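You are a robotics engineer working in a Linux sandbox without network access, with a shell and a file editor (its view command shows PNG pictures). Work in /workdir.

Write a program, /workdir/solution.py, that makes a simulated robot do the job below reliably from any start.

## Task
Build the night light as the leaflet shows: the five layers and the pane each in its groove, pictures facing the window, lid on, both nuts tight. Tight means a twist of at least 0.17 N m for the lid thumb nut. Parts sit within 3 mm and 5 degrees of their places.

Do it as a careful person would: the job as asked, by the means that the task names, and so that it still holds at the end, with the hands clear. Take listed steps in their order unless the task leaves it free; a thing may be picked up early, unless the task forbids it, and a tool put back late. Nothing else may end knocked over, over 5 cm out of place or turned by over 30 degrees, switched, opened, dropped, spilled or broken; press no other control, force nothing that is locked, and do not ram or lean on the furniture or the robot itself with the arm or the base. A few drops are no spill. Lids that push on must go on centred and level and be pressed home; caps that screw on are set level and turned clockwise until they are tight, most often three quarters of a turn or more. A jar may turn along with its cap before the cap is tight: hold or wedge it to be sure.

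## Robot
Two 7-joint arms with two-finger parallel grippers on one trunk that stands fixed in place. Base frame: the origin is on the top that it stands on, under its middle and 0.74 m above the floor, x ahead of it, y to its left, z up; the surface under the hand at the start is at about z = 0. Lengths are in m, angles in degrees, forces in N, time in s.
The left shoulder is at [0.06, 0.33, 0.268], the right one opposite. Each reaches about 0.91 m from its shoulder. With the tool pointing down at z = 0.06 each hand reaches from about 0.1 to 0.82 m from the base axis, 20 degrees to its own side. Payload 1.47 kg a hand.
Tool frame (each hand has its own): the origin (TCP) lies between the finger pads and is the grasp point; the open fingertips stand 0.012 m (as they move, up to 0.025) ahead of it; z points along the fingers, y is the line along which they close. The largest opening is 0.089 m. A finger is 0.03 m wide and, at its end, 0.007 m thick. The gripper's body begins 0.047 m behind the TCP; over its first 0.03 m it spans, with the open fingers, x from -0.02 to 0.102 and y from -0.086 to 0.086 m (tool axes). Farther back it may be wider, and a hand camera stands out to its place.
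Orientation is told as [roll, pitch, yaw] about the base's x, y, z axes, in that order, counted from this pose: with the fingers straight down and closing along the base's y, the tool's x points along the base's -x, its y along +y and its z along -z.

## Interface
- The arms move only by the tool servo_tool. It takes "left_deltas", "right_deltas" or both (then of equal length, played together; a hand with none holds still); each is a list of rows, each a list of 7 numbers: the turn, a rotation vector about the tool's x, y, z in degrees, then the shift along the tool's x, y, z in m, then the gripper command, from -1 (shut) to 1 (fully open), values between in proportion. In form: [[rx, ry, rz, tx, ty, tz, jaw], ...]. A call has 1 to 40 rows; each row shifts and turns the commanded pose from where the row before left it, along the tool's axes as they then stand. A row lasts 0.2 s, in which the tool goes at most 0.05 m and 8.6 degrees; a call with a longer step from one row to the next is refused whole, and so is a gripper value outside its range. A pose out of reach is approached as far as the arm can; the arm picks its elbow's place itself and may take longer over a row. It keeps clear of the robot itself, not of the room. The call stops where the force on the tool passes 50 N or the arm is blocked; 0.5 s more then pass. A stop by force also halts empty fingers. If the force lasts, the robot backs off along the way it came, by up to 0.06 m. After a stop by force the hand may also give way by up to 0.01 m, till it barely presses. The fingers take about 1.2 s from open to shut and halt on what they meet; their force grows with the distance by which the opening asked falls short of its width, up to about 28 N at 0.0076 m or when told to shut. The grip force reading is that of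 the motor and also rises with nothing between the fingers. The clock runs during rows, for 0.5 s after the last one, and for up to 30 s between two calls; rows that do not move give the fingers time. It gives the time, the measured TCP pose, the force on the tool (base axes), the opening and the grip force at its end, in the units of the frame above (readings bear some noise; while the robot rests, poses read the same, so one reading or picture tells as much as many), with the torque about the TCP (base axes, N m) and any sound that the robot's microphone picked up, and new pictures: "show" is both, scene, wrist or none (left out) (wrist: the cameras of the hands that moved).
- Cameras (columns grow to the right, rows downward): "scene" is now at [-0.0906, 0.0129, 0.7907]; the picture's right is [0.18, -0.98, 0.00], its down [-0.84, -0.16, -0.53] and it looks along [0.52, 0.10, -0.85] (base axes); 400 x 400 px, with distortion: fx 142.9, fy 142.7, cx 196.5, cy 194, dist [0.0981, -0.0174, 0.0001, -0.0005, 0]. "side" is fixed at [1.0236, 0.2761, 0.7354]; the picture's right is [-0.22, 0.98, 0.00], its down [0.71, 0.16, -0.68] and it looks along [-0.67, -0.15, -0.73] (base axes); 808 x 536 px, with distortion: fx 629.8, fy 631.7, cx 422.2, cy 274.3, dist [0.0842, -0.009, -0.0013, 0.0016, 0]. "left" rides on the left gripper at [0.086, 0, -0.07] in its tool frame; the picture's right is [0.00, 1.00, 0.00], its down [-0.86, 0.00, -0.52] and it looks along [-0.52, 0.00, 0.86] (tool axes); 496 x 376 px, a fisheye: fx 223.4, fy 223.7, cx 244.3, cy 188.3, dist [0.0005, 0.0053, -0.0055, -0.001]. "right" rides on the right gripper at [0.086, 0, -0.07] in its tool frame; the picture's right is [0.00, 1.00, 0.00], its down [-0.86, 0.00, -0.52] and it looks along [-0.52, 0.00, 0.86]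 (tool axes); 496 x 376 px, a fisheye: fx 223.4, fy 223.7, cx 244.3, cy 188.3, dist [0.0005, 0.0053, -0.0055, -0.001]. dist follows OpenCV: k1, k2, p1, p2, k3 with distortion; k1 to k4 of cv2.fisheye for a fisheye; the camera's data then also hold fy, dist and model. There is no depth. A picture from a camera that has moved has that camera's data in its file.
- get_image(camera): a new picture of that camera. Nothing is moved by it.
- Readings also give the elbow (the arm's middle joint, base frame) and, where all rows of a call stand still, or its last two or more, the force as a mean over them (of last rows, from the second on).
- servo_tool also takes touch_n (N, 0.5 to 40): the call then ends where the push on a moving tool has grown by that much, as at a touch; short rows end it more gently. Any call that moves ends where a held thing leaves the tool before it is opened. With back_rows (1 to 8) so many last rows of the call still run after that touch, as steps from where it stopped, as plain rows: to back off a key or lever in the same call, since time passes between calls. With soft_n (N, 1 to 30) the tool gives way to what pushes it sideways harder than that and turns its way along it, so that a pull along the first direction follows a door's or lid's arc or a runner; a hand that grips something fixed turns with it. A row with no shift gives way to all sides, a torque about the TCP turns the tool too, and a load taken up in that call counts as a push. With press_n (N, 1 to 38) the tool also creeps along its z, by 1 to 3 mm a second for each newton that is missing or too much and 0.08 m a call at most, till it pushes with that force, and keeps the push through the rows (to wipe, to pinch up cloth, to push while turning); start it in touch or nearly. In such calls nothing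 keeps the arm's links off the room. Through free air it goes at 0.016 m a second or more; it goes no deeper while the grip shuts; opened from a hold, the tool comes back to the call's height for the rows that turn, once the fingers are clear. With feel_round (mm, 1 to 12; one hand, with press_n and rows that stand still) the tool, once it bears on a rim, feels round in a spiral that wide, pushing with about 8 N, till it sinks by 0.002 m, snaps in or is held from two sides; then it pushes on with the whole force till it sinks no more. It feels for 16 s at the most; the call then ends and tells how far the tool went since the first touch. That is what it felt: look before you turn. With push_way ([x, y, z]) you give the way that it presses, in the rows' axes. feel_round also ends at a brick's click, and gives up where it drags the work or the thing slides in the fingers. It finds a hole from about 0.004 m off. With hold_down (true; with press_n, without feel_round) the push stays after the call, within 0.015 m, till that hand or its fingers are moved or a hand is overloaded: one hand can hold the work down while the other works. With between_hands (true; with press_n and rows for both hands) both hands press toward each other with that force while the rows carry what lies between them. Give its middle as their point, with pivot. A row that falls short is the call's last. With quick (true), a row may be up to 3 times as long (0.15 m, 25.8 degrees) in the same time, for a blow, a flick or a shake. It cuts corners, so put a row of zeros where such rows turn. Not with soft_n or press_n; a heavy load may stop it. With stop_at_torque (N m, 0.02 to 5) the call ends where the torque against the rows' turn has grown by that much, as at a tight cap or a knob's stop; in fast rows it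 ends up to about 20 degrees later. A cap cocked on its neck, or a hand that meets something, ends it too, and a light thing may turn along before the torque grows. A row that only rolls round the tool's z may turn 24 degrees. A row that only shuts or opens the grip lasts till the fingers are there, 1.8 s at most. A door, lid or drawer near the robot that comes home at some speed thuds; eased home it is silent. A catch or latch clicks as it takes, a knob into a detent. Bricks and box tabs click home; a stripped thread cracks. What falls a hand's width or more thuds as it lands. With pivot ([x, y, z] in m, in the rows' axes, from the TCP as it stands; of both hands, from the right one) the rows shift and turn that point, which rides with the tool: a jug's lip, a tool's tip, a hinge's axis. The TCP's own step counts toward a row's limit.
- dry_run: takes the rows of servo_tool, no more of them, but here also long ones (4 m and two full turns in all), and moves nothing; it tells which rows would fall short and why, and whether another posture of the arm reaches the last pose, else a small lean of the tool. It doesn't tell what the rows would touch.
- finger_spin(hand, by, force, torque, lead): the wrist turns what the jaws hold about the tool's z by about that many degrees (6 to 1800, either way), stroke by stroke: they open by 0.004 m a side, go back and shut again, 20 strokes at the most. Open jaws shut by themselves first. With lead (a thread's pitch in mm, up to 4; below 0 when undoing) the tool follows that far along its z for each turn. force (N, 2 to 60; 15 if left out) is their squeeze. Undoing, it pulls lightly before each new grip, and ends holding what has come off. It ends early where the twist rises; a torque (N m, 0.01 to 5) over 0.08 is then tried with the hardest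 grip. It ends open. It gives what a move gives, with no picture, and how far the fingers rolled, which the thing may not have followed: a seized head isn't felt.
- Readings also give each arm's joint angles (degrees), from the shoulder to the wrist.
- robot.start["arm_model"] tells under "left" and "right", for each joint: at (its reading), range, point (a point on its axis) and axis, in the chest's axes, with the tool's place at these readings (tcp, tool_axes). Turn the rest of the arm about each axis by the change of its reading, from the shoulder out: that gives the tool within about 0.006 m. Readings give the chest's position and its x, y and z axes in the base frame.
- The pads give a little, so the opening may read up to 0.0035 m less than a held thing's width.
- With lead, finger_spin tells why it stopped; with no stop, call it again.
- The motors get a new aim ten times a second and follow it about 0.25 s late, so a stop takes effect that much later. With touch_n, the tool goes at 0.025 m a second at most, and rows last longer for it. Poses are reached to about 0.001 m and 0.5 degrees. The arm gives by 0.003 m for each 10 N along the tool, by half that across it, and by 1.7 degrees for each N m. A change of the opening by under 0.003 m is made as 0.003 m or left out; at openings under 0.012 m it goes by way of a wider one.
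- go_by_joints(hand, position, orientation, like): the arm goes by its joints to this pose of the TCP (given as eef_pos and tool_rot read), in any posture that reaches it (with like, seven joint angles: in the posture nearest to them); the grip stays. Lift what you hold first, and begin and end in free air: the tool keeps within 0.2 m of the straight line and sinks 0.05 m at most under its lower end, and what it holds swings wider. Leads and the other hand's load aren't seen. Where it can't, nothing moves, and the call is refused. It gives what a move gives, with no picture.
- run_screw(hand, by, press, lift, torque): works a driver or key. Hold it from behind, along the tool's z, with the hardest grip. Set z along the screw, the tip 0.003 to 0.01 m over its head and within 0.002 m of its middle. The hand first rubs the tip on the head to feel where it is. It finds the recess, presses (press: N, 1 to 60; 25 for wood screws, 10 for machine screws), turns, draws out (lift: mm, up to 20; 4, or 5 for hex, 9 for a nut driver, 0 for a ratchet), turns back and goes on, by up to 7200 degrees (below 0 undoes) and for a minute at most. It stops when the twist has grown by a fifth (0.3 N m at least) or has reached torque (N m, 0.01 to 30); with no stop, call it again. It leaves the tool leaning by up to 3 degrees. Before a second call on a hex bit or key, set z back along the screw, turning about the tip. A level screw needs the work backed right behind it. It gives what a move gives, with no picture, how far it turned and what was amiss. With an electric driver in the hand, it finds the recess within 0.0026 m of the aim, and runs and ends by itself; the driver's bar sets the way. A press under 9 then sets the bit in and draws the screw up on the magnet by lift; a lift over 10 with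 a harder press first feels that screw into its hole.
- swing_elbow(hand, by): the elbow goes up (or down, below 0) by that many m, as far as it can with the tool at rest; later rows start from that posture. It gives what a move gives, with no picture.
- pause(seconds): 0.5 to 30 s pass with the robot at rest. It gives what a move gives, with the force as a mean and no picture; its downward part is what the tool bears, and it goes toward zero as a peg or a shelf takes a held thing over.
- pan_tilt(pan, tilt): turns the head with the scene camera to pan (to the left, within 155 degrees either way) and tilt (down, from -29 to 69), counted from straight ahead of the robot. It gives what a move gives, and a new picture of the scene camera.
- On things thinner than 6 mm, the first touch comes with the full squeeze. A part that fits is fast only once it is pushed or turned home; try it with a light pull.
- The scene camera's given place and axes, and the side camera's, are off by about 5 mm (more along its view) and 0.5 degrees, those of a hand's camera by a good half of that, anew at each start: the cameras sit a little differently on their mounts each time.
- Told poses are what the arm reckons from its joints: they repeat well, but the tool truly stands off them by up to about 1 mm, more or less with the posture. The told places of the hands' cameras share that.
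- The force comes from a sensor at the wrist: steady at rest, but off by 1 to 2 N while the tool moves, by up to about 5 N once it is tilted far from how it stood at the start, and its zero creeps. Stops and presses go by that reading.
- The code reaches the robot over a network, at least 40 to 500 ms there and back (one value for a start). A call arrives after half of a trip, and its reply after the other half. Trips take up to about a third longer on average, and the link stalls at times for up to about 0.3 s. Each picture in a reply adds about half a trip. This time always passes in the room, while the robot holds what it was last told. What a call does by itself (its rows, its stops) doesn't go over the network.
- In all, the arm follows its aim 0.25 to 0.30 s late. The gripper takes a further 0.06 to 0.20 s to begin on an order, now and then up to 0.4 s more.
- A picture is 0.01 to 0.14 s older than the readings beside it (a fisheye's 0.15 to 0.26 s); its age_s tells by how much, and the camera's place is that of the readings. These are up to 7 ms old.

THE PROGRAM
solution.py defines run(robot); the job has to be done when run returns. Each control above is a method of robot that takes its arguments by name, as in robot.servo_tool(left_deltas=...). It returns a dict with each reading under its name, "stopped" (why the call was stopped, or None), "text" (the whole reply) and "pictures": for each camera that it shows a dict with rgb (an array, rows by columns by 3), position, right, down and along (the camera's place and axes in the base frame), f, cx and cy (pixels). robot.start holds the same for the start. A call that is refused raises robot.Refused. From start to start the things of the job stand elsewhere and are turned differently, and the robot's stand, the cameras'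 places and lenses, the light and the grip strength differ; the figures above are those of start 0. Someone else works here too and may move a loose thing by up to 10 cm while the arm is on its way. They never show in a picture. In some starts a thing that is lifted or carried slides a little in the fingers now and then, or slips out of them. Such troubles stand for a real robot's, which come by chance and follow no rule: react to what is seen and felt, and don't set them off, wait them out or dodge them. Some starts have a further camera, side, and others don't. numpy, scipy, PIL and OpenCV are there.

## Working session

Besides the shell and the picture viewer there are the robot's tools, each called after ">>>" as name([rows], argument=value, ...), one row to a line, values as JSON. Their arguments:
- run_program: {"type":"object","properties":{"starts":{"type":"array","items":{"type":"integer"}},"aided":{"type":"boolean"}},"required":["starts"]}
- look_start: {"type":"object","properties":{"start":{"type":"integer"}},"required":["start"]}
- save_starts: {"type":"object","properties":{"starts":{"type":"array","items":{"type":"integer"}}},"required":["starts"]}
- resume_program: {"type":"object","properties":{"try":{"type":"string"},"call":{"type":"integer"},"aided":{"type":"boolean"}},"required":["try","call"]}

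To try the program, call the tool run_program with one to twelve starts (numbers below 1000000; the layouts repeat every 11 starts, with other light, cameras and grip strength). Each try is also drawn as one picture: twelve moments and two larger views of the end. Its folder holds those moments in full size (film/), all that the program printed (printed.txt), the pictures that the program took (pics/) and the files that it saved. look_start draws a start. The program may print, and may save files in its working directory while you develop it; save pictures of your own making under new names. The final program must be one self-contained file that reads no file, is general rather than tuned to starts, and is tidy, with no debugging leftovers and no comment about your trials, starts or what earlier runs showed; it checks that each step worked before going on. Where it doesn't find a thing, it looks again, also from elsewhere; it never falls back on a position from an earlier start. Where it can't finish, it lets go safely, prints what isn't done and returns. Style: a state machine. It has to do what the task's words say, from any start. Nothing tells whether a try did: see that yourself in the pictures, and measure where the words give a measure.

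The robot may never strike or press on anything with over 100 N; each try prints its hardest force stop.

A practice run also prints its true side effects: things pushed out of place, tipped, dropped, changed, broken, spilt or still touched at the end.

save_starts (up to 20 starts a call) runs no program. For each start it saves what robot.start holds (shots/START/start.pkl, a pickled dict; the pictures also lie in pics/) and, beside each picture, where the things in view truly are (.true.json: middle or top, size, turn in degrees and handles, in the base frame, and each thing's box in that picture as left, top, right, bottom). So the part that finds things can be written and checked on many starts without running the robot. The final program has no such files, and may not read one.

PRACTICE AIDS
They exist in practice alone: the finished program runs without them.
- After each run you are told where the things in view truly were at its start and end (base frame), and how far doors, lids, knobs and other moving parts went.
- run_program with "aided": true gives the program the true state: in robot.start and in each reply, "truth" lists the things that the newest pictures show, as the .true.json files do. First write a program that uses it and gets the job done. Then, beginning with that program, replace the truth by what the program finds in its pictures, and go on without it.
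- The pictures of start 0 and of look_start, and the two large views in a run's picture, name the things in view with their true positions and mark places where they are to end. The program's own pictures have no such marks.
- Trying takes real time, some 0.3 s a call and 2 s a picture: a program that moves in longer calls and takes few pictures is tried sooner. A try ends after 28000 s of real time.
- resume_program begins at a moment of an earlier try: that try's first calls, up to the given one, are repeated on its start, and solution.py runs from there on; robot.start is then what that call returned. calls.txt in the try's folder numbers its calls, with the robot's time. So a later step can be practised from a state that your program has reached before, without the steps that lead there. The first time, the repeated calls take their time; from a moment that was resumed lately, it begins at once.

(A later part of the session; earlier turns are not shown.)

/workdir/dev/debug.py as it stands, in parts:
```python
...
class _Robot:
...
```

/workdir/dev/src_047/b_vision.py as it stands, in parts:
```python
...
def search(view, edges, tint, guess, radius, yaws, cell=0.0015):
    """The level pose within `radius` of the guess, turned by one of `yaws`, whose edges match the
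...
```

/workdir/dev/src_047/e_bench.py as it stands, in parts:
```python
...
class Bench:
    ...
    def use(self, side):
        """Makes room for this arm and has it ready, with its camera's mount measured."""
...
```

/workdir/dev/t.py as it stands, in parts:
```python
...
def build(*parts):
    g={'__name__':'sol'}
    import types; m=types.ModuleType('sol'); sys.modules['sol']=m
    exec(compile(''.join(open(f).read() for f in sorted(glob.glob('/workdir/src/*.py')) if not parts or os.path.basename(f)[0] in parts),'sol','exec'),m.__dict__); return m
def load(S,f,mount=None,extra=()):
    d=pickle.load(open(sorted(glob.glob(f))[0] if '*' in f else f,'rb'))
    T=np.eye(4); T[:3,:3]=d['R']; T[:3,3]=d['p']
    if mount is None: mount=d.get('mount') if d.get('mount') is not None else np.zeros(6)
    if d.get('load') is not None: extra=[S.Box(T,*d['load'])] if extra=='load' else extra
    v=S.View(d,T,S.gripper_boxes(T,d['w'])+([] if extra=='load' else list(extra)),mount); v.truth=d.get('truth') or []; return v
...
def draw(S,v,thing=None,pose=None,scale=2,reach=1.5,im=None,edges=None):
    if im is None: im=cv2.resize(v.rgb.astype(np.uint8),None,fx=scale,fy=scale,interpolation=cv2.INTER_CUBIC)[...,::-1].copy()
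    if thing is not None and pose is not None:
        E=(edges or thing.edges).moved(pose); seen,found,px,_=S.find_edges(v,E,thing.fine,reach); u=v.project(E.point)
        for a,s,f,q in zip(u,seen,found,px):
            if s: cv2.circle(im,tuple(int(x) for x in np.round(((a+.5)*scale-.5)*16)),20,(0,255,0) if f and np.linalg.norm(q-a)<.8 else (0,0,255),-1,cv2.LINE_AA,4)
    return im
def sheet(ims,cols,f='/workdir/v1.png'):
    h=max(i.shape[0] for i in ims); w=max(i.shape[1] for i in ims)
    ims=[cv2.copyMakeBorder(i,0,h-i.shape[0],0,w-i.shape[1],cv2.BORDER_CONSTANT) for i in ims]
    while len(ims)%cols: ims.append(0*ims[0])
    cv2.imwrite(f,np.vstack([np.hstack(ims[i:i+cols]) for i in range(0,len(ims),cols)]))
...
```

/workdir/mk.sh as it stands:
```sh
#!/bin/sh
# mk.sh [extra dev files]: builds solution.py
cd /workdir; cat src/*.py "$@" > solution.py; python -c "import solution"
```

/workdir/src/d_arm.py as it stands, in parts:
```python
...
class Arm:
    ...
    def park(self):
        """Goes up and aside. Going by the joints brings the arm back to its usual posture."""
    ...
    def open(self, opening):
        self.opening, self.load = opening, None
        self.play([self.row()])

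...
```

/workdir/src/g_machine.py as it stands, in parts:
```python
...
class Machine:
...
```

```bash
cd /workdir; grep -n "sky layer PICK" runs/051_start61/log.txt | head -2; awk '/sky layer PICK/{f=1} f' runs/051_start61/log.txt | head -60 | cut -c1-220
```

```text
29:  54.9 #49 sky layer PICK
  54.9 #49 sky layer PICK
  60.1 #53     settled [-0.4 -0.5 -0.4 -0.5] [669.4 133.7 133.6] y179.9 r[-0.1  0.2]
  61.8 #54     felt True [669.5 134.1 109.7] y179.9 r[-0.1  0.2] goal z 110.0
  63.2 #55     jaws 0.0 0.0029 T 0.0
  63.2 #55     grip [0.07 0.   6.9 ] [0. 0. 0.]
  66.7 #56 sky layer AIM
  69.5 #57     stop [0.4538, 0.1292, 0.2498] [0.1, 0.3, 175.8] F [-0.1, 0.1, -0.1] [-0.02, -0.01, 0.0] w 0.0 J7 26.8 stopped in row 11 (left hand): the held thing left the tool; the commanded pose is now the measured one
  69.5 #57 TROUBLE it slipped out of the fingers -> CHECK
  69.5 #57 sky layer CHECK
  72.0 #60   look 12 left [408.8 133.  195.6] y175.8 r[0.2 0.1]
  72.0 #60     fit case [12] [457.3 166.7  -0.3] y-4.5 r[0. 0.] sup 0.88 
  72.0 #60     fit sky layer [12] [454.4 129.2 111. ] y-4.5 r[0. 0.] sup 0.00 
  72.0 #60 TROUBLE it isn't home in its groove -> FIND
  72.0 #60 sky layer FIND
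  73.7 #61     jaws 0.024 0.0241 T 0.0
  76.6 #64   look 13 left [623.4 134.1 187.9] y179.9 r[0.1 0.2]
  76.6 #64     fit sky layer [13] [659.1 123.4 103. ] y-2.1 r[0. 0.] sup 0.00 
  79.2 #67   look 14 left [623.8 213.9 200.1] y180.0 r[0.1 0.2]
  82.0 #70   look 15 left [623.2  53.6 200.6] y180.0 r[0.2 0.2]
  82.0 #70   FALLEN None
  94.3 #74   look 16 left [623.2 134.1 188.1] y180.0 r[0.1 0.2]
  94.3 #74     fit sky layer [16] [354.4  48.1 103. ] y56.8 r[0. 0.] sup 0.29 
  94.3 #74     fit sky layer [9] [669.7 133.9 103. ] y-0.1 r[0. 0.] sup 1.00 
  97.8 #78   look 17 left [623.2 134.1 188.1] y180.0 r[0.1 0.2]
  97.8 #78     fit sky layer [17] [427.7 114.  103. ] y2.5 r[0. 0.] sup 0.56 
  97.8 #78     fit sky layer [1] [670.3 130.8 103. ] y0.1 r[0. 0.] sup 1.00 
 101.1 #82   look 18 left [624. 131. 188.] y180.0 r[0.1 0.2]
 101.1 #82     fit sky layer [18] [325.7 102.2 103. ] y25.5 r[0. 0.] sup 0.50 
 106.1 #86   look 19 left [420.2 150.1 340.4] y90.2 r[ 0.2 -0.1]
 106.1 #86     fit sky layer [19] [233.2  24.5 103. ] y14.9 r[0. 0.] sup 0.42 
 111.9 #90   look 20 left [188.3  12.9 187.8] y-165.2 r[0.1 0.1]
 111.9 #90     fit sky layer [20] [149.6  41.1 103. ] y40.9 r[0. 0.] sup 0.00 
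 116.3 #94   look 21 left [599.9 129.9 258.9] y-179.9 r[-0.2  0. ]
 116.3 #94     fit sky layer [21] [ 329.9 -140.1  103. ] y-90.0 r[0. 0.] sup 0.00 
 121.1 #98   look 22 left [300.3 150.7 299.1] y180.0 r[0.1 0.1]
 121.1 #98     fit sky layer [22] [ 90.3 -57.8 103. ] y88.0 r[0. 0.] sup 0.00 
 129.0 #102   look 23 left [450.1 280.  258.2] y0.1 r[0.  0.1]
 129.0 #102     fit sky layer [23] [539.9  27.5 103. ] y-28.6 r[0. 0.] sup 0.95 
 136.8 #106   look 24 left [499.2  49.5 186.6] y151.3 r[0.3 0. ]
 136.8 #106     fit sky layer [24] [475.5  40.  103. ] y-34.1 r[0. 0.] sup 0.62 
 142.0 #110   look 25 left [300.  120.  239.6] y45.0 r[-0.2 -0.1]
 142.0 #110     fit sky layer [25] [545.2 104.4 103. ] y28.5 r[0. 0.] sup 0.54 
 149.3 #114   look 26 left [504.2  82.  186.5] y-151.8 r[ 0.1 -0.1]
 149.3 #114     fit sky layer [26] [448.8  55.7 103. ] y1.9 r[0. 0.] sup 0.55 
 149.3 #114 TROUBLE the left hand finds no sky layer within its reach -> FIND
 149.3 #114 sky layer FIND
 150.6 #115     jaws 0.024 0.0241 T 0.0
 153.2 #118   look 27 left [623.6 133.4 186.8] y179.8 r[0.1 0. ]
 153.2 #118     fit sky layer [27] [677.2 144.4 103. ] y-2.1 r[0. 0.] sup 0.00 
 155.7 #121   look 28 left [623.2 213.2 198.3] y179.8 r[0.1 0. ]
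 158.4 #124   look 29 left [623.5  53.5 198.6] y179.9 r[0.1 0. ]
 158.4 #124   FALLEN None
 169.3 #128   look 30 left [623.2 133.4 186.6] y179.8 r[0.1 0. ]
 169.3 #128     fit sky layer [30] [534.4  62.3 103. ] y15.3 r[0. 0.] sup 0.23 
 169.3 #128     fit sky layer [9] [669.7 133.9 103. ] y-0.1 r[0. 0.] sup 1.00 
 172.7 #132   look 31 left [623.2 133.3 186.6] y179.8 r[0.1 0. ]
 172.7 #132     fit sky layer [31] [536.4  62.6 103. ] y15.7 r[0. 0.] sup 0.19 
 172.7 #132     fit sky layer [19] [233.2  24.5 103. ] y14.9 r[0. 0.] sup 0.42 
 178.4 #136   look 32 left [188.2  13.4 186.2] y-165.3 r[0.2 0.1]
 178.4 #136     fit sky layer [32] [163.4  -4.9 103. ] y-5.1 r[0. 0.] sup 0.00 
```

View /workdir/runs/051_start61/film.png

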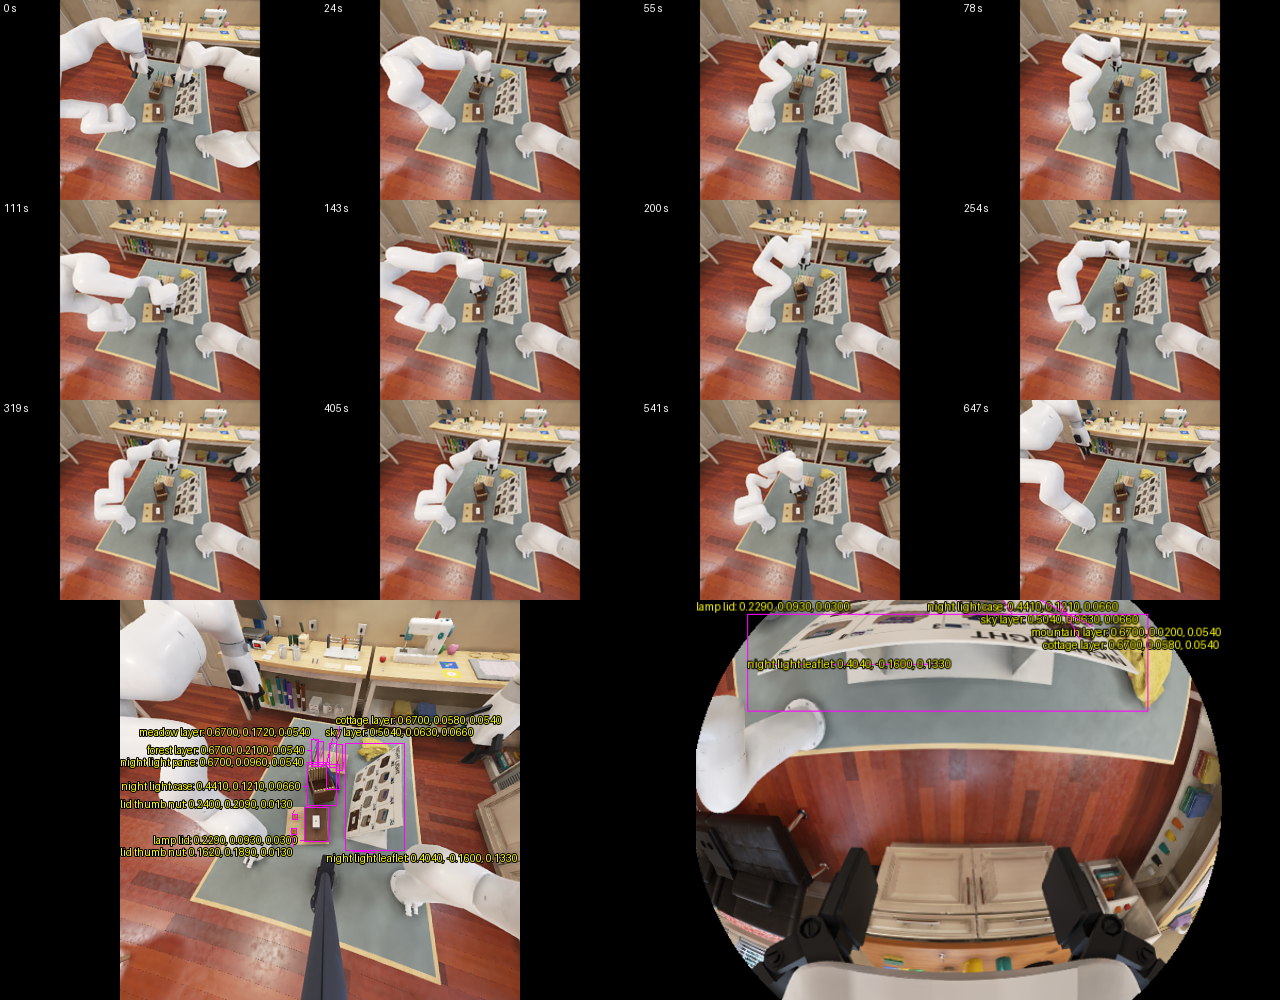

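```bash
cd /workdir; for f in runs/02[5-8]_*/log.txt runs/051_*/log.txt; do grep -H "left the tool\|slipped" $f | cut -c1-150 | sed 's/log.txt//; s/runs.//'; done; ls -d runs/02[5-8]_* runs/051_* | wc -l
```

```text
025_start1/: 648.7 #428     stop [0.2003, 0.1403, 0.0732] [0.0, -0.1, 0.1] F [-0.2, -0.2, 0.2] [0.05, -0.03, 0.0] w 0.0 J7 -89.3 stopped i
025_start1/: 648.7 #428 TROUBLE it slipped out of the fingers -> FIND
025_start4/: 325.8 #250     stop [0.2048, 0.1025, 0.1055] [0.1, -0.1, 9.3] F [-0.4, 0.0, -0.4] [-0.03, -0.07, 0.02] w 0.0 J7 -111.0 stoppe
025_start4/: 325.8 #250 TROUBLE it slipped out of the fingers -> FIND
026_start33/: 438.9 #286     stop [0.1843, 0.0774, 0.1093] [0.2, 0.0, -12.5] F [-0.1, -0.2, -0.3] [0.03, -0.02, 0.0] w 0.0092 J7 -93.6 sto
026_start33/: 438.9 #286 TROUBLE it slipped out of the fingers -> FIND
026_start35/: 148.8 #107     stop [0.6691, 0.2099, 0.1523] [0.1, 0.0, 179.6] F [-0.2, -0.5, -0.2] [0.06, -0.02, 0.0] w 0.0 J7 -11.8 stoppe
026_start35/: 148.8 #107 TROUBLE it slipped out of the fingers -> FIND
027_start41/: 315.6 #248     stop [0.1909, 0.0856, 0.1662] [0.2, 0.1, -12.2] F [0.1, 0.6, 0.2] [-0.08, 0.02, -0.01] w 0.0 J7 -97.2 stopped
027_start41/: 315.6 #248 TROUBLE it slipped out of the fingers -> FIND
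027_start47/: 250.9 #162     stop [0.6692, 0.1765, 0.1775] [0.1, 0.1, -178.9] F [-0.5, 0.5, -0.4] [-0.05, -0.07, 0.0] w 0.0 J7 -3.2 stoppe
027_start47/: 250.9 #162 TROUBLE it slipped out of the fingers -> FIND
027_start49/: 584.0 #367     stop [0.2363, 0.1708, 0.1508] [0.1, -0.2, 0.0] F [-0.2, -0.2, -0.1] [0.03, -0.03, -0.01] w 0.0 J7 -96.9 heard
027_start49/: 584.0 #367 TROUBLE it slipped out of the fingers -> FIND
027_start51/: 111.0 #87     stop [0.6704, 0.0206, 0.1618] [-0.2, 0.3, -179.6] F [0.2, -0.2, 0.7] [0.02, 0.03, -0.01] w 0.0 J7 19.8 stopped
027_start51/: 111.0 #87 TROUBLE it slipped out of the fingers -> FIND
027_start51/: 198.4 #152     stop [0.6702, 0.0587, 0.1626] [0.3, 0.1, -179.8] F [0.5, -0.6, 0.5] [0.08, 0.1, 0.0] w 0.0 J7 15.4 stopped in
027_start51/: 198.4 #152 TROUBLE it slipped out of the fingers -> FIND
027_start51/: 210.7 #164     stop [0.6722, 0.0588, 0.1536] [0.0, 0.2, -179.8] F [0.8, 0.0, 0.9] [0.0, 0.13, 0.0] w 0.0 J7 16.0 stopped in 
027_start51/: 210.7 #164 TROUBLE it slipped out of the fingers -> FIND
051_start56/: 185.0 #142     stop [0.6661, 0.061, 0.1528] [0.1, 0.0, -179.0] F [0.1, 0.3, 0.0] [-0.06, 0.0, 0.01] w 0.0 J7 11.7 stopped in
051_start56/: 185.0 #142 TROUBLE it slipped out of the fingers -> FIND
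051_start61/:  69.5 #57     stop [0.4538, 0.1292, 0.2498] [0.1, 0.3, 175.8] F [-0.1, 0.1, -0.1] [-0.02, -0.01, 0.0] w 0.0 J7 26.8 stopped 
051_start61/:  69.5 #57 TROUBLE it slipped out of the fingers -> CHECK
051_start63/: 410.5 #258     stop [0.1918, 0.0826, 0.0905] [-0.2, -0.2, -12.2] F [0.1, -0.4, -0.1] [0.05, 0.01, 0.03] w 0.0061 J7 -111.3 s
051_start63/: 410.5 #258 TROUBLE it slipped out of the fingers -> FIND
36
```

```bash
cd /workdir/dev; cat > /tmp/a.py <<'E'
from t import *
S=build('a','b','c')
ims=[draw(S,load(S,'/workdir/runs/051_start61/v%03d.pkl'%n),scale=1) for n in (12,19,23,24,25,26)]
sheet(ims,3)
E
PYTHONPATH=. python /tmp/a.py
```

```text
Traceback (most recent call last):
  File "/tmp/a.py", line 1, in <module>
    from t import *
  File "/workdir/dev/t.py", line 2, in <module>
    import numpy as np, cv2
ModuleNotFoundError: No module named 'cv2'
```

View /workdir/v1.png

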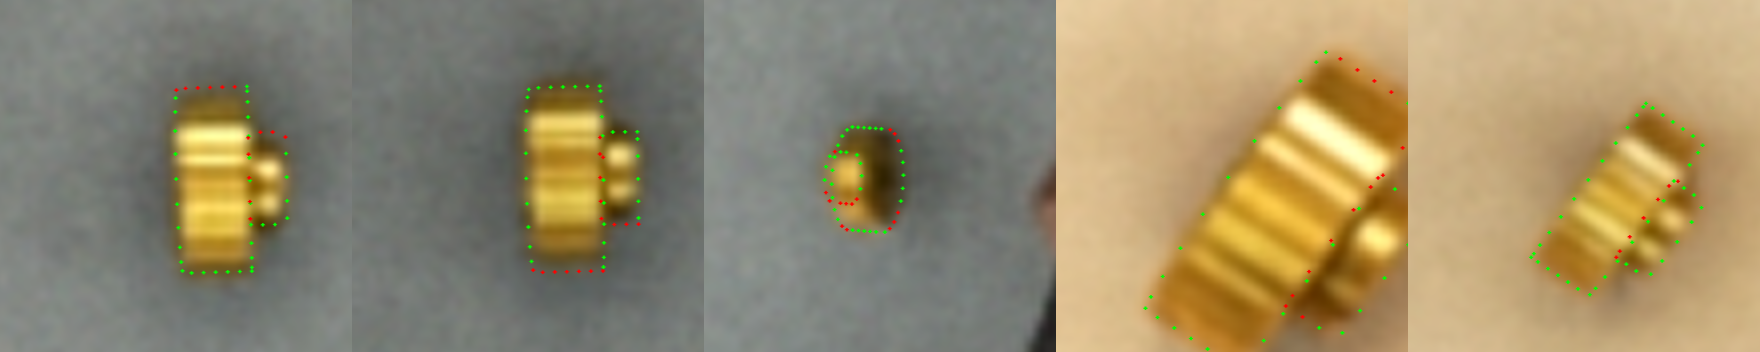

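```bash
cd /workdir/dev; cp /tmp/a.py a.py; python a.py
```

```text
(no output)
```

View /workdir/v1.png

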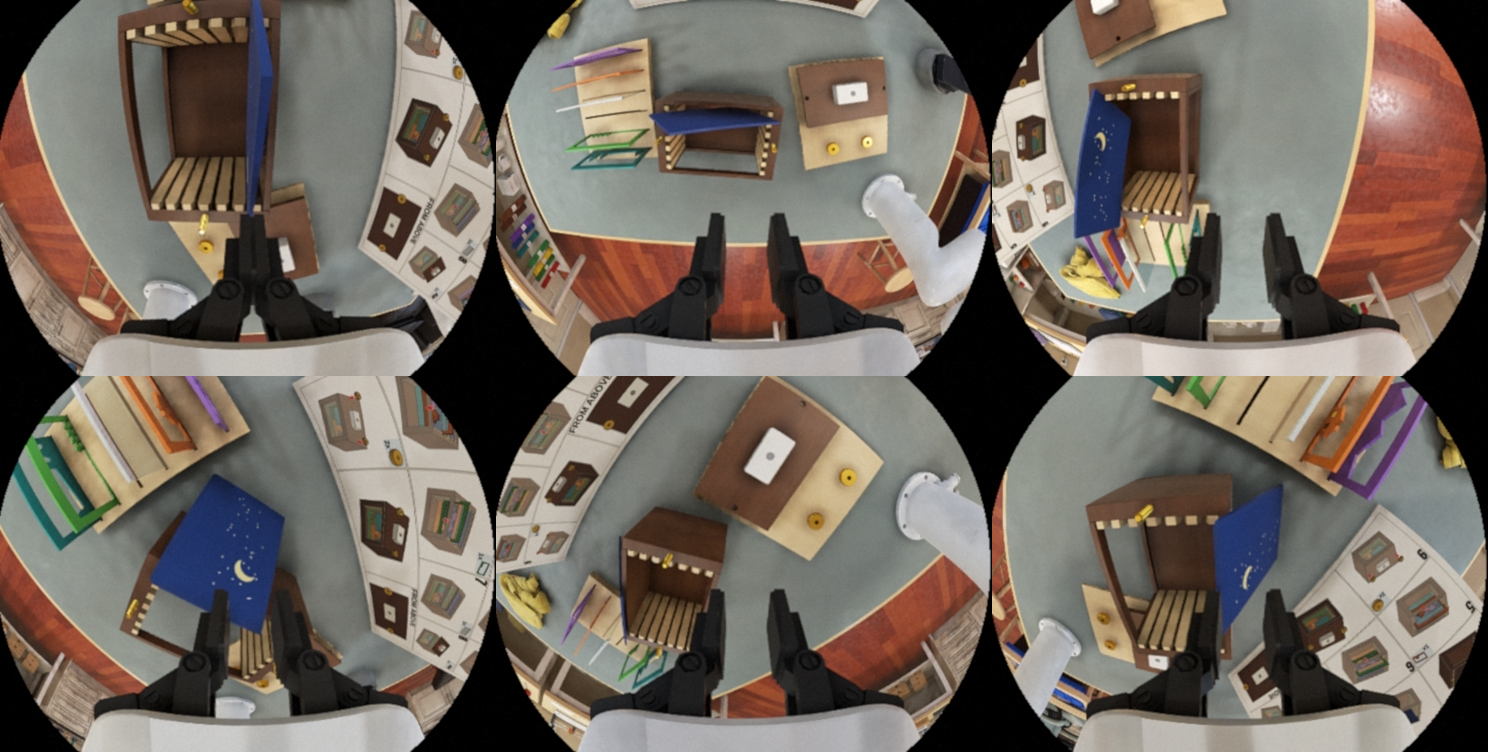

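```bash
cd /workdir; echo == 60; awk '/lid FIND/{f=1} f' runs/051_start60/log.txt | grep -v "jaws\|look\|settled" | cut -c1-170 | grep -n "fit lid\|nut \|turn\|stop" | tail -62
```

```text
== 60
13: 337.1 #247     fit lid [44] [181.   67.2  16.5] y-8.6 r[0. 0.] sup 0.95 
15: 341.7 #252     fit lid [45] [180.3  67.3  16. ] y-8.7 r[0. 0.] sup 0.89 
20: 360.0 #261     fit lid [47] [450.1 144.1 150.7] y-166.8 r[0.6 0.3] sup 0.91 
23: 366.4 #264     stop [0.4494, 0.1447, 0.1454] [-0.2, 0.7, -167.0] F [0.1, 0.2, -1.1] [-0.04, 0.02, 0.0] w 0.0339 J7 12.0 stopped in row 11 (right hand): the force on the 
24: 367.6 #265     stop [0.4499, 0.1447, 0.1449] [-0.2, 0.5, -167.0] F [0.4, 0.1, 0.3] [0.07, -0.09, -0.01] w 0.0339 J7 12.1 stopped in row 3 (right hand): the force on the 
27: 372.3 #270     fit lid [48] [449.9 144.7 112.2] y12.9 r[0. 0.] sup 0.98 
29: 372.3 #270 first nut FIND
30: 374.1 #271     fit nut [44] [157.8 182.6  19. ] y-0.0 r[0. 0.] sup 1.00 
31: 381.1 #276     fit nut [49] [237.3 169.4  19. ] y-0.0 r[0. 0.] sup 1.00 
32: 384.1 #281     fit nut [50] [237.  169.4  19. ] y-0.0 r[0. 0.] sup 1.00 
33: 384.1 #282 first nut PICK
34: 388.3 #286     fit nut [50, 51] [237.  170.   19.2] y-0.0 r[0. 0.] sup 0.97 
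39: 397.8 #291 first nut AIM
40: 404.2 #294     fit lid [52] [449.9 144.7 111.8] y12.9 r[0. 0.] sup 0.94 
43: 420.3 #304 first nut PLACE
44: 422.9 #305     stop [0.5291, 0.1637, 0.1504] [0.1, 0.0, -166.5] F [-0.1, 0.5, 0.9] [0.01, 0.03, 0.01] w 0.0245 J7 14.1 stopped in row 9 (right hand): the force on the to
45: 424.4 #306     stop [0.5291, 0.1637, 0.1503] [-0.1, 0.0, -166.5] F [-0.1, 0.3, 0.9] [0.02, 0.02, -0.01] w 0.0245 J7 14.0 stopped in row 3 (right hand): the force on the 
47: 425.7 #307 first nut RUN_DOWN
49: 489.2 #309     stop [0.5299, 0.1629, 0.1495] [0.5, -0.3, -167.3] F [0.2, 0.1, 0.3] [0.0, 0.03, -0.01] w 0.0374 J7 12.5 fingers rolled: 900.0 | strokes: 7
51: 537.2 #310     stop [0.53, 0.1627, 0.1478] [0.6, -0.5, -167.7] F [0.2, 0.3, 0.5] [-0.04, 0.04, 0.0] w 0.0371 J7 12.9 fingers rolled: 525.0 | strokes: 6 | stopped: the tw
53: 537.2 #310 first nut TIGHTEN
54: 540.5 #313     turn 0.34 [0.2, -0.3, 0.4] 0.0231 0.1478 []
55: 541.5 #314     turn 0.16 [-3.0, -2.2, 1.3] 0.0231 0.1479 []
56: 542.4 #315     turn 0.15 [-4.3, -2.6, 2.0] 0.0231 0.1478 []
57: 543.2 #316     turn 0.17 [-3.8, -2.7, 1.8] 0.0231 0.1478 []
58: 543.2 #316 first nut CHECK
59: 549.5 #321     fit lid [53] [447.3 148.3 112. ] y9.2 r[0. 0.] sup 0.14 
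60: 549.5 #321     fit lid [53] [447.5 153.5 112.1] y5.5 r[0. 0.] sup 0.95 
61: 552.5 #324     fit lid [54] [447.9 153.5 111.9] y5.5 r[0. 0.] sup 0.98 
62: 552.5 #324     fit nut [54] [528.9 161.8 133. ] y5.5 r[0. 0.] sup 0.97 
63: 555.1 #327     fit nut [54, 55] [528.9 162.1 133.8] y5.5 r[0. 0.] sup 0.78 
64: 555.1 #327 first nut NEXT
65: 555.1 #327 second nut FIND
66: 556.5 #328     fit nut [50] [237.  169.4  19. ] y-0.0 r[0. 0.] sup 1.00 
67: 563.7 #333     fit nut [56] [157.5 181.1  19. ] y-0.0 r[0. 0.] sup 0.50 
68: 566.7 #338     fit nut [57] [158.2 181.3  19. ] y-0.0 r[0. 0.] sup 1.00 
69: 566.7 #339 second nut PICK
70: 570.6 #343     fit nut [57, 58] [158.2 181.6  19. ] y-0.0 r[0. 0.] sup 1.00 
75: 580.0 #348 second nut AIM
76: 584.9 #351     fit lid [59] [447.  153.9 112.2] y5.7 r[0. 0.] sup 0.93 
79: 590.9 #355 second nut PLACE
80: 593.4 #356     stop [0.367, 0.1458, 0.1504] [-0.1, -0.3, 5.5] F [0.3, 0.4, 0.9] [0.0, 0.06, 0.01] w 0.0245 J7 -151.1 stopped in row 9 (right hand): the force on the tool
81: 594.6 #357     stop [0.367, 0.1458, 0.1504] [0.0, -0.3, 5.5] F [0.3, 0.2, 0.6] [0.0, 0.05, -0.01] w 0.0245 J7 -151.0 stopped in row 3 (right hand): the force on the tool
83: 595.9 #358 second nut RUN_DOWN
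85: 652.6 #360     stop [0.3617, 0.1491, 0.1487] [-1.1, 0.1, -173.5] F [0.2, -0.1, 0.6] [0.02, 0.03, -0.02] w 0.0371 J7 18.2 fingers rolled: 900.0 | strokes: 6
87: 701.6 #361     stop [0.3587, 0.1511, 0.1461] [-0.7, 1.1, -109.0] F [0.2, -0.1, 0.5] [0.01, 0.03, -0.01] w 0.036 J7 -39.0 fingers rolled: 533.0 | strokes: 5 | stopped: th
89: 701.6 #361 second nut TIGHTEN
90: 704.9 #364     turn 0.01 [0.5, 0.2, 0.5] 0.0241 0.1479 []
91: 705.8 #365     turn -0.08 [0.4, -0.2, 0.4] 0.0234 0.1479 []
92: 706.7 #366     turn 0.04 [0.8, 0.3, 0.3] 0.0231 0.1479 []
93: 707.6 #367     turn 0.12 [1.2, 0.4, 0.4] 0.0231 0.1478 []
94: 708.6 #368     turn 0.17 [3.1, 1.4, 0.4] 0.0231 0.1478 []
95: 709.6 #369     turn 0.21 [2.6, 1.2, 0.3] 0.0231 0.1478 []
96: 710.5 #370     turn 0.25 [2.6, 1.1, 0.4] 0.0231 0.1478 []
97: 711.4 #371     turn 0.24 [2.8, 1.0, 0.5] 0.0231 0.1478 []
98: 711.4 #371 second nut CHECK
99: 719.4 #376     fit lid [60] [447.6 155.8 112.2] y3.1 r[0. 0.] sup 0.56 
100: 719.4 #376     fit lid [60] [438.9 155.3 112.4] y3.2 r[0. 0.] sup 0.90 
101: 722.4 #379     fit lid [61] [438.9 155.2 112.4] y3.1 r[0. 0.] sup 0.91 
102: 722.4 #379     fit nut [61] [358.2 151.1 133. ] y3.1 r[0. 0.] sup 0.97 
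103: 725.2 #382     fit nut [61, 62] [358.2 151.1 133.4] y3.1 r[0. 0.] sup 0.69 
104: 725.2 #382 second nut NEXT
```

```bash
cd /workdir; echo == 59; awk '/lid PICK/{f=1} /first nut FIND/{f=0} f' runs/051_start59/log.txt | grep -v "jaws" | cut -c1-150 | head -60
```

```text
== 59
 385.4 #253 lid PICK
 390.5 #257   look 43 right [205.3 101.4  89.7] y9.0 r[0.1 0.1]
 390.5 #257     fit lid [43] [206.4 102.2  16. ] y9.3 r[0. 0.] sup 0.91 
 393.7 #258     felt True [204.5 101.5  48.8] y9.1 r[0.2 0. ] goal z 49.0
 395.3 #259     grip [-1.87  0.   32.99] [0. 0. 0.]
 399.4 #260 lid AIM
 407.4 #263   look 44 right [423.8 147.8 238.4] y150.3 r[-0.2  0.2]
 407.4 #263     fit case [44] [453.4 132.2   0.1] y-30.1 r[0. 0.] sup 0.91 
 411.2 #266   look 45 right [453.6 130.3 182.8] y149.8 r[-0.1  0.1]
 411.2 #266     fit lid [45] [454.3 132.7 149.7] y150.3 r[0.3 0.1] sup 0.16 
 411.2 #266 TROUBLE it doesn't sit in the hand as it should -> AIM
 411.2 #266 lid AIM
 415.3 #270   look 46 right [423.2 147.8 237.6] y149.8 r[-0.1  0.1]
 415.3 #270     fit case [46] [453.1 132.1   0.2] y-30.0 r[0. 0.] sup 0.92 
 419.2 #273   look 47 right [453.6 130.  182.6] y149.8 r[-0.1  0.1]
 419.2 #273     fit lid [47] [452.6 131.2 151.2] y150.2 r[0.8 0.2] sup 0.14 
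 419.2 #273 TROUBLE it doesn't sit in the hand as it should -> AIM
 419.2 #273 lid AIM
 423.3 #277   look 48 right [423.5 148.1 237.4] y150.3 r[-0.1  0.1]
 423.3 #277     fit case [48] [453.3 132.4  -0. ] y-30.1 r[0. 0.] sup 0.92 
 427.1 #280   look 49 right [453.2 131.  182.2] y149.8 r[-0.1  0.1]
 427.1 #280     fit lid [49] [452.4 131.4 152.1] y149.9 r[0.4 0.1] sup 0.15 
 427.1 #280 TROUBLE it doesn't sit in the hand as it should -> PUT_BACK
 427.1 #280 lid PUT_BACK
 443.9 #286     settled [-0.3 -0.2] [204.1 101.5  70.8] y9.6 r[-0.2  0.3]
 445.5 #287     stop [0.2035, 0.1021, 0.0648] [0.3, -0.2, 9.7] F [-0.4, -0.3, -1.4] [0.05, -0.06, 0.0] w 0.034 J7 -90.5 stopped in row 4 (right hand):
 446.8 #288     stop [0.2038, 0.1017, 0.0643] [0.2, -0.4, 9.5] F [-0.4, -0.8, -1.1] [0.1, -0.1, -0.01] w 0.034 J7 -90.2 stopped in row 2 (right hand):
 446.8 #288     felt False [203.8 101.7  64.3] y9.5 r[-0.4  0.2] goal z 49.0
 449.4 #290     settled [0.1 0. ] [204.4 103.5  70.8] y9.1 r[ 0.1 -0.2]
 451.2 #291     stop [0.2042, 0.1037, 0.0644] [0.0, -0.2, 9.0] F [-0.5, -0.4, -0.1] [0.09, -0.18, -0.01] w 0.034 J7 -89.9 stopped in row 5 (right hand
 452.4 #292     stop [0.2044, 0.1031, 0.0648] [0.0, 0.3, 9.0] F [-0.4, -0.2, -1.8] [0.03, -0.06, 0.0] w 0.034 J7 -90.5 stopped in row 2 (right hand): 
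 452.4 #292     felt False [204.4 103.1  64.8] y9.0 r[0.3 0. ] goal z 49.0
 455.1 #294     settled [ 0.4 -0.3] [205.  100.1  70.7] y9.5 r[-0.2  0. ]
 456.7 #295     stop [0.2052, 0.1002, 0.0642] [0.0, -0.1, 9.5] F [-0.3, -0.2, -0.4] [0.04, -0.02, -0.01] w 0.034 J7 -90.8 stopped in row 4 (right hand
 457.9 #296     stop [0.2051, 0.1, 0.0642] [0.0, -0.1, 9.5] F [-0.3, -0.9, 0.1] [0.03, 0.04, 0.01] w 0.034 J7 -90.8 stopped in row 2 (right hand): the
 457.9 #296     felt False [205.1 100.   64.2] y9.5 r[-0.1  0. ] goal z 49.0
 460.5 #298     settled [-0.3  0.3] [203.7 105.1  70.6] y9.0 r[-0.1  0. ]
 462.2 #299     stop [0.2034, 0.1053, 0.0643] [0.0, -0.1, 9.0] F [-0.4, -0.4, -0.1] [0.16, -0.09, 0.01] w 0.034 J7 -89.8 stopped in row 4 (right hand)
 463.5 #300     stop [0.2035, 0.1054, 0.0643] [0.0, -0.2, 9.0] F [-0.2, -1.3, 0.9] [-0.03, -0.01, 0.05] w 0.034 J7 -89.8 stopped in row 2 (right hand)
 463.5 #300     felt False [203.5 105.4  64.3] y9.0 r[-0.2  0. ] goal z 49.0
 466.1 #302     settled [ 0.  -0.2] [205.2  98.7  70.9] y9.5 r[0.3 0. ]
 467.7 #303     stop [0.2049, 0.0989, 0.0649] [0.0, 0.4, 9.5] F [-0.4, -0.7, -1.6] [0.1, -0.07, 0.0] w 0.034 J7 -91.4 stopped in row 4 (right hand): t
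 468.9 #304     stop [0.2052, 0.0991, 0.0641] [0.0, 0.3, 9.5] F [-0.1, -0.4, -1.1] [0.13, -0.02, -0.02] w 0.034 J7 -91.3 stopped in row 2 (right hand)
 468.9 #304     felt False [205.2  99.1  64.1] y9.5 r[0.3 0. ] goal z 49.0
 470.4 #305 lid FIND
 476.2 #312   look 50 right [261.5 110.5 179.6] y9.2 r[-0.1 -0.1]
 476.2 #312     fit lid [50] [207.6  99.4  16.1] y9.3 r[0. 0.] sup 0.84 
 476.2 #313 lid PICK
 481.4 #317   look 51 right [207.3  99.   88.9] y9.2 r[-0.1 -0.1]
 481.4 #317     fit lid [51] [207.5  99.4  15.8] y9.4 r[0. 0.] sup 0.92 
 484.6 #318     felt True [207.9  99.3  48.8] y9.2 r[-0.1 -0.1] goal z 48.8
 486.2 #319     grip [ 0.43  0.   33.09] [0. 0. 0.]
 490.2 #320 lid AIM
 498.2 #323   look 52 right [422.8 149.3 237.6] y149.4 r[0.  0.1]
 498.2 #323     fit case [52] [453.2 132.1  -0.3] y-30.0 r[0. 0.] sup 0.90 
 502.1 #326   look 53 right [453.3 131.7 184. ] y149.4 r[0.  0.1]
 502.1 #326     fit lid [53] [454.  130.8 150.9] y149.5 r[0.2 0.1] sup 0.89 
 502.1 #326     grip [ 1.08  0.37 33.12] [ 0.03 -0.25  0.06]
 507.8 #329     settled [ 0.1 -0.   0.1  0.1] [452.2 133.  172.7] y149.9 r[ 0.6 -0.3]
 507.8 #329 lid PLACE
```

```bash
cd /workdir; cat > dev/tw.py <<'E'
import re,sys,glob
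for f in sorted(glob.glob('/workdir/runs/%s_*/log.txt'%sys.argv[1])):
    out=[];cur=None;z=None;yaw=None
    for l in open(f):
        m=re.search(r'jaws \S+ \S+ T (\S+)',l)
        if m and cur is not None and not cur[1]: pass
        if 'TIGHTEN' in l: cur=[z,[],yaw,None]; out.append(cur)
        m=re.search(r'stop .*\[\S+, \S+, (\S+)\] w .*rolled: (\S+)',l)
        if m: z=(m.group(1),m.group(2))
        m=re.search(r'turn (\S+) \[(\S+), (\S+),',l)
        if m: cur[1].append('%d'%round(100*float(m.group(1))))
        m=re.search(r'fit lid \[\d+\] \[.*\] y(\S+) .*sup (\S+)',l)
        if m and float(m.group(2))>0.6:
            yaw=float(m.group(1))
            if cur is not None and cur[3] is None and cur[1]: cur[3]=yaw
    print(f.split('/')[-2][4:],' || '.join('z%s r%s: %s dyaw %.1f'%(c[0][0],c[0][1],' '.join(c[1]),c[3]-c[2]) for c in out))
E
python dev/tw.py 051; python dev/tw.py 027; python dev/tw.py 026
```

```text
start52 z-0.01 r525.0: 17 13 26 30 30 dyaw 0.0 || z-0.02 r543.0: 17 22 19 29 dyaw -1.1
start53 z0.03 r512.0: 1 -5 13 13 24 21 26 28 dyaw -0.7 || z0.01 r517.0: -5 9 23 25 31 33 dyaw -0.1
start54 z0.0 r518.0: -1 -6 5 13 12 14 15 19 26 38 dyaw -1.6 || z0.0 r525.0: 2 -6 11 12 16 19 21 25 26 dyaw -0.4
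start55 z-0.01 r529.0: 13 16 19 28 26 dyaw -0.5 || z-0.01 r550.0: 14 16 19 28 34 dyaw -2.0
start56 z0.0 r533.0: 5 14 19 23 20 14 dyaw -1.1 || z0.0 r544.0: 21 23 16 12 12 10 5 3 -6 19 dyaw -0.4 || z0.01 r0.0: 23 35 32 30 dyaw -0.5
start57 z0.01 r530.0: 6 3 -4 12 15 19 24 27 34 dyaw -1.7 || z0.01 r520.0: 5 -4 9 15 18 21 23 30 dyaw -0.5
start59 z0.0 r565.0: 21 22 21 26 dyaw -1.4 || z0.0 r548.0: 18 24 29 25 dyaw 0.1
start60 z0.0 r525.0: 34 16 15 17 dyaw -7.4 || z-0.01 r533.0: 1 -8 4 12 17 21 25 24 dyaw -2.5
start61 
start62 z-0.02 r544.0: 18 20 22 28 dyaw -0.6 || z-0.02 r537.0: -4 -6 -8 -1 16 15 13 28 27 dyaw -0.1
start63 z0.02 r526.0: 4 -6 5 12 16 23 24 28 35 dyaw -0.6 || z0.03 r719.0: 16 16 24 27 35 36 dyaw -2.0
start40 z0.0 r545.0: 17 20 22 33 31 dyaw -0.6 || z0.01 r512.0: 3 -6 -7 12 18 18 22 26 27 dyaw 0.3
start41 z-0.01 r518.0: 1 -4 8 14 15 20 22 23 dyaw -0.8 || z-0.01 r524.0: 0 -7 5 15 11 12 24 26 32 dyaw -0.5
start42 z0.01 r526.0: 28 21 31 37 dyaw -1.1 || z0.01 r532.0: 33 38 34 dyaw -0.2
start43 z0.0 r544.0: 16 22 22 27 29 dyaw -0.9 || z-0.01 r526.0: 20 28 27 28 dyaw 0.1
start44 
start45 z0.03 r541.0: 12 8 1 -1 -7 15 18 18 25 27 dyaw -0.5 || z0.02 r540.0: 13 15 20 16 8 8 5 1 -5 16 dyaw 0.0 || z0.01 r0.0: 33 28 25 22 dyaw 0.0
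start46 z0.0 r524.0: 1 -6 7 15 15 20 23 28 31 dyaw -1.5 || z0.0 r542.0: 22 27 22 33 dyaw -0.2
start47 
start48 z0.0 r565.0: 10 19 24 25 31 dyaw -1.3 || z0.0 r545.0: 16 22 24 25 dyaw -0.4
start49 z-0.01 r517.0: -4 -11 8 10 13 16 18 27 28 dyaw -1.4
start50 z0.02 r606.0: 7 -1 -4 14 15 6 25 24 32 34 dyaw -0.5 || z0.01 r536.0: 4 -4 6 11 14 22 27 21 dyaw 0.1
start51 z0.01 r544.0: 14 23 26 32 30 dyaw -0.8 || z0.01 r538.0: 3 1 4 12 13 22 27 32 38 dyaw -0.2Traceback (most recent call last):
  File "/workdir/dev/tw.py", line 16, in <module>
    print(f.split('/')[-2][4:],' || '.join('z%s r%s: %s dyaw %.1f'%(c[0][0],c[0][1],' '.join(c[1]),c[3]-c[2]) for c in out))
                               ~~~~~~~~~~~^^^^^^^^^^^^^^^^^^^^^^^^^^^^^^^^^^^^^^^^^^^^^^^^^^^^^^^^^^^^^^^^^^^^^^^^^^^^^^^^^
  File "/workdir/dev/tw.py", line 16, in <genexpr>
    print(f.split('/')[-2][4:],' || '.join('z%s r%s: %s dyaw %.1f'%(c[0][0],c[0][1],' '.join(c[1]),c[3]-c[2]) for c in out))
                                                                                                   ~~~~^~~~~
TypeError: unsupported operand type(s) for -: 'NoneType' and 'float'
```

```bash
cd /workdir; ls runs/051_start52/film | head -20; grep -n "parked\|short" runs/051_start52/log.txt | cut -c1-220; grep -h "leaflet" runs/02[5-7]_*/log.txt | cut -c1-100 | awk '{print $1,$2,$7,$8,$9,$10}' | awk '$2!="#0"' | head -20
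```

```text
00_0s.png
01_24s.png
02_53s.png
03_87s.png
04_111s.png
05_141s.png
06_182s.png
07_226s.png
08_283s.png
09_373s.png
10_526s.png
11_711s.png
2:   3.5 #2   parked [ 419.5 -330.   420.1] y-90.2 r[0.1 0.2] [-21.1, -21.3, 15.6, 105.4, 5.8, 94.9, -95.7] [0.0098, -0.2959, 0.5589]
3:   8.1 #4   parked [500.1 419.9 420.3] y-179.8 r[-0.1  0.2] [21.8, -3.2, -32.0, 88.2, -1.5, 94.7, -10.0] [0.096, 0.3449, 0.5629]
193: 302.2 #214   parked [499.9 420.5 419.9] y180.0 r[0.2 0.1] [19.8, -3.5, -29.9, 88.7, -1.6, 94.2, -10.2] [0.0951, 0.3449, 0.5631]
194: 303.9 #216   parked [ 419.7 -329.9  420.3] y-90.0 r[0.  0.2] [-20.7, -21.2, 15.4, 105.4, 5.6, 94.9, -95.7] [0.0101, -0.296, 0.5599]
331: 710.6 #370   parked [ 420.1 -329.6  420.1] y-89.9 r[-0.1  0.1] [-21.0, -21.1, 15.8, 105.3, 5.6, 94.9, -95.9] [0.01, -0.2958, 0.5601]
```

```bash
cd /workdir; python - <<'E'
import cv2,glob,numpy as np
fs=sorted(glob.glob('runs/051_start52/film/*.png')); ims=[cv2.imread(f) for f in fs]; print(ims[0].shape)
c=[cv2.resize(i[130:300,170:320],None,fx=2,fy=2,interpolation=cv2.INTER_CUBIC) for i in ims]
cv2.imwrite('v1.png',np.vstack([np.hstack(c[:6]),np.hstack(c[6:])]))
E
head -12 runs/051_start52/calls.txt; sed -n 212,232p runs/051_start52/calls.txt | tr '\n' ';'; awk '{n=substr($2,2)+0; if (n>=214 && n<=300) print}' runs/051_start52/log.txt | grep "look" | cut -c1-100
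```

```text
(400, 640, 3)
1 1.5 s servo_tool
2 3.5 s go_by_joints
3 4.5 s servo_tool
4 8.1 s go_by_joints
5 11.4 s servo_tool
6 12.3 s servo_tool
7 12.4 s dry_run
8 13.3 s servo_tool
9 14.4 s servo_tool
10 14.5 s get_image
11 15.9 s dry_run
12 19.0 s servo_tool
212 298.0 s get_image;213 300.0 s servo_tool;214 302.2 s go_by_joints;215 303.1 s servo_tool;216 303.9 s go_by_joints;217 307.2 s servo_tool;218 308.1 s servo_tool;219 308.2 s dry_run;220 311.3 s servo_tool;221 312.4 s servo_tool;222 312.5 s get_image;223 312.9 s dry_run;224 314.2 s servo_tool;225 315.3 s servo_tool;226 315.4 s get_image;227 315.7 s dry_run;228 317.1 s servo_tool;229 318.2 s servo_tool;230 318.3 s get_image;231 318.6 s dry_run;232 320.4 s servo_tool; 312.4 #222   look 35 right [399.4 155.4 219.5] y-179.9 r[-0.4  0.1]
 315.3 #226   look 36 right [407.2 225.  219.3] y-179.9 r[-0.3  0.1]
 318.2 #230   look 37 right [406.9  85.3 219.3] y-179.9 r[-0.3  0.1]
 321.5 #234   look 38 right [412.6  94.1 279.3] y-135.3 r[-0.1  0. ]
 324.9 #238   look 39 right [393.2  69.  219.3] y-90.1 r[-0.1 -0.5]
 327.6 #242   look 40 right [492.9  69.2 218.4] y-90.1 r[-0.  -0.2]
 332.1 #246   look 41 right [489.1 155.1 218.6] y0.0 r[ 0.4 -0.2]
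 343.0 #252   look 42 right [246.2  73.  180.8] y-12.6 r[0.3 0. ]
 347.4 #257   look 43 right [190.2  84.7  88.8] y-12.6 r[0.3 0. ]
 361.7 #263   look 44 right [411.9 147.8 239.6] y-166.7 r[-0.   0.1]
 365.0 #266   look 45 right [445.9 156.1 185.1] y-166.7 r[-0.   0.1]
 379.1 #276   look 46 right [429.6 152.1 210. ] y-167.0 r[-0.   0.2]
 387.7 #282   look 47 right [340.2 183.6 179.9] y-0.2 r[-0.2  0. ]
 391.8 #287   look 48 right [254.6 183.6  66.9] y-0.2 r[-0.2  0. ]
 407.3 #295   look 49 right [441.2 155.4 184.2] y-166.8 r[-0.1  0.2]
```

View /workdir/v1.png

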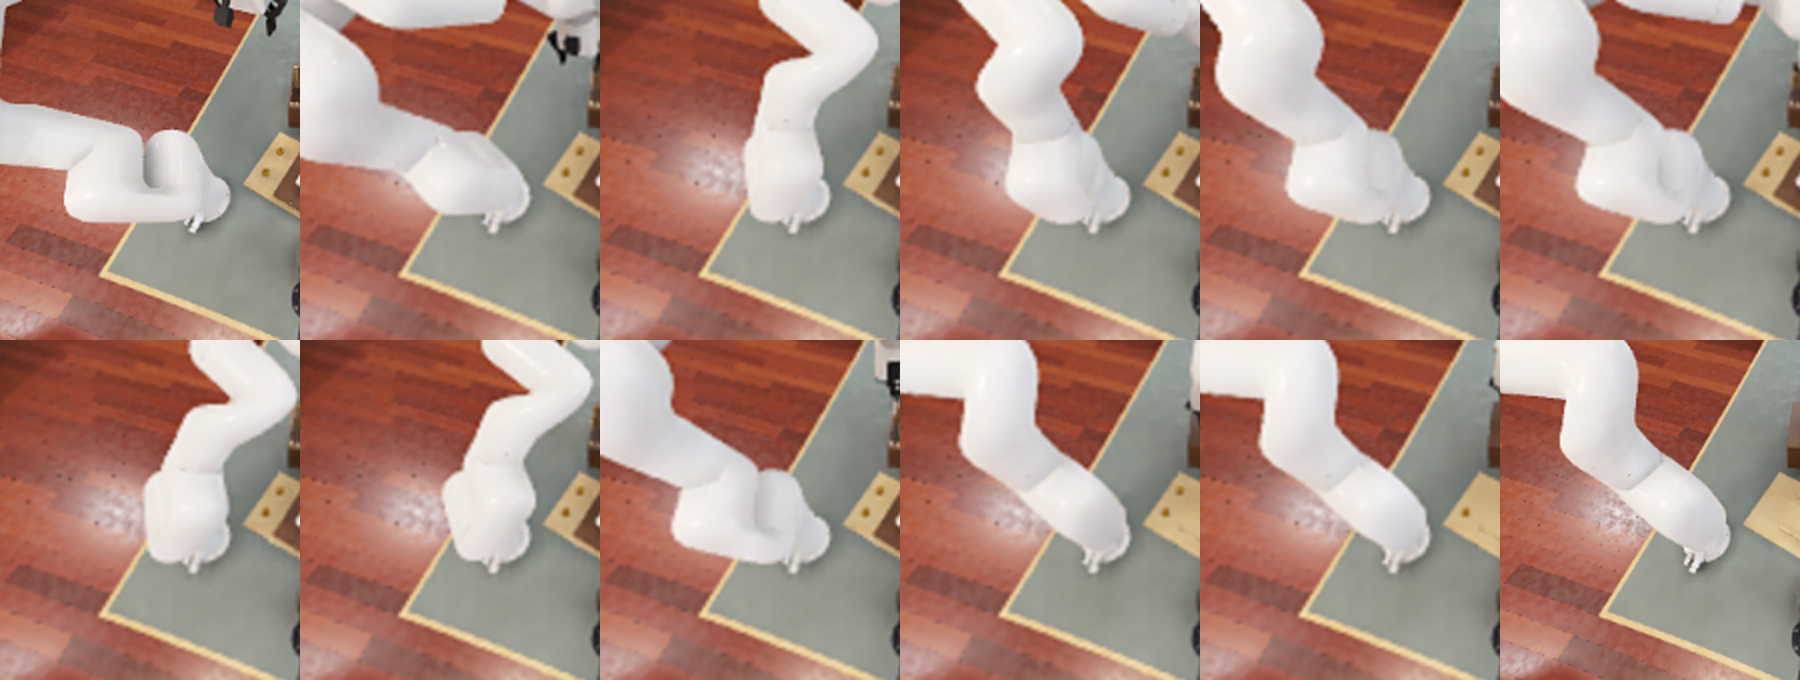

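```bash
cd /workdir; cat > dev/e27.py <<'E'

def run(robot):
    r = _Robot(robot); m = Machine(r); b = m.bench
    def tell(tag):
        t = r.get_image(camera='scene')['truth']; print(tag, [(x['centre'], x['yaw']) for x in t if 'leaflet' in x['name']])
    print(robot.start['right_eef_pos'], robot.start['right_tool_rot'], robot.start['right_joint angles'], robot.start['left_eef_pos'])
    tell('start'); r.pause(seconds=2); tell('pause'); b.arms['right'].park(); tell('right'); b.arms['left'].park(); tell('left')
    b.use('left'); tell('use left'); b.use('right'); tell('use right')
E
./mk.sh dev/debug.py dev/e27.py
```

```text
(no output)
```

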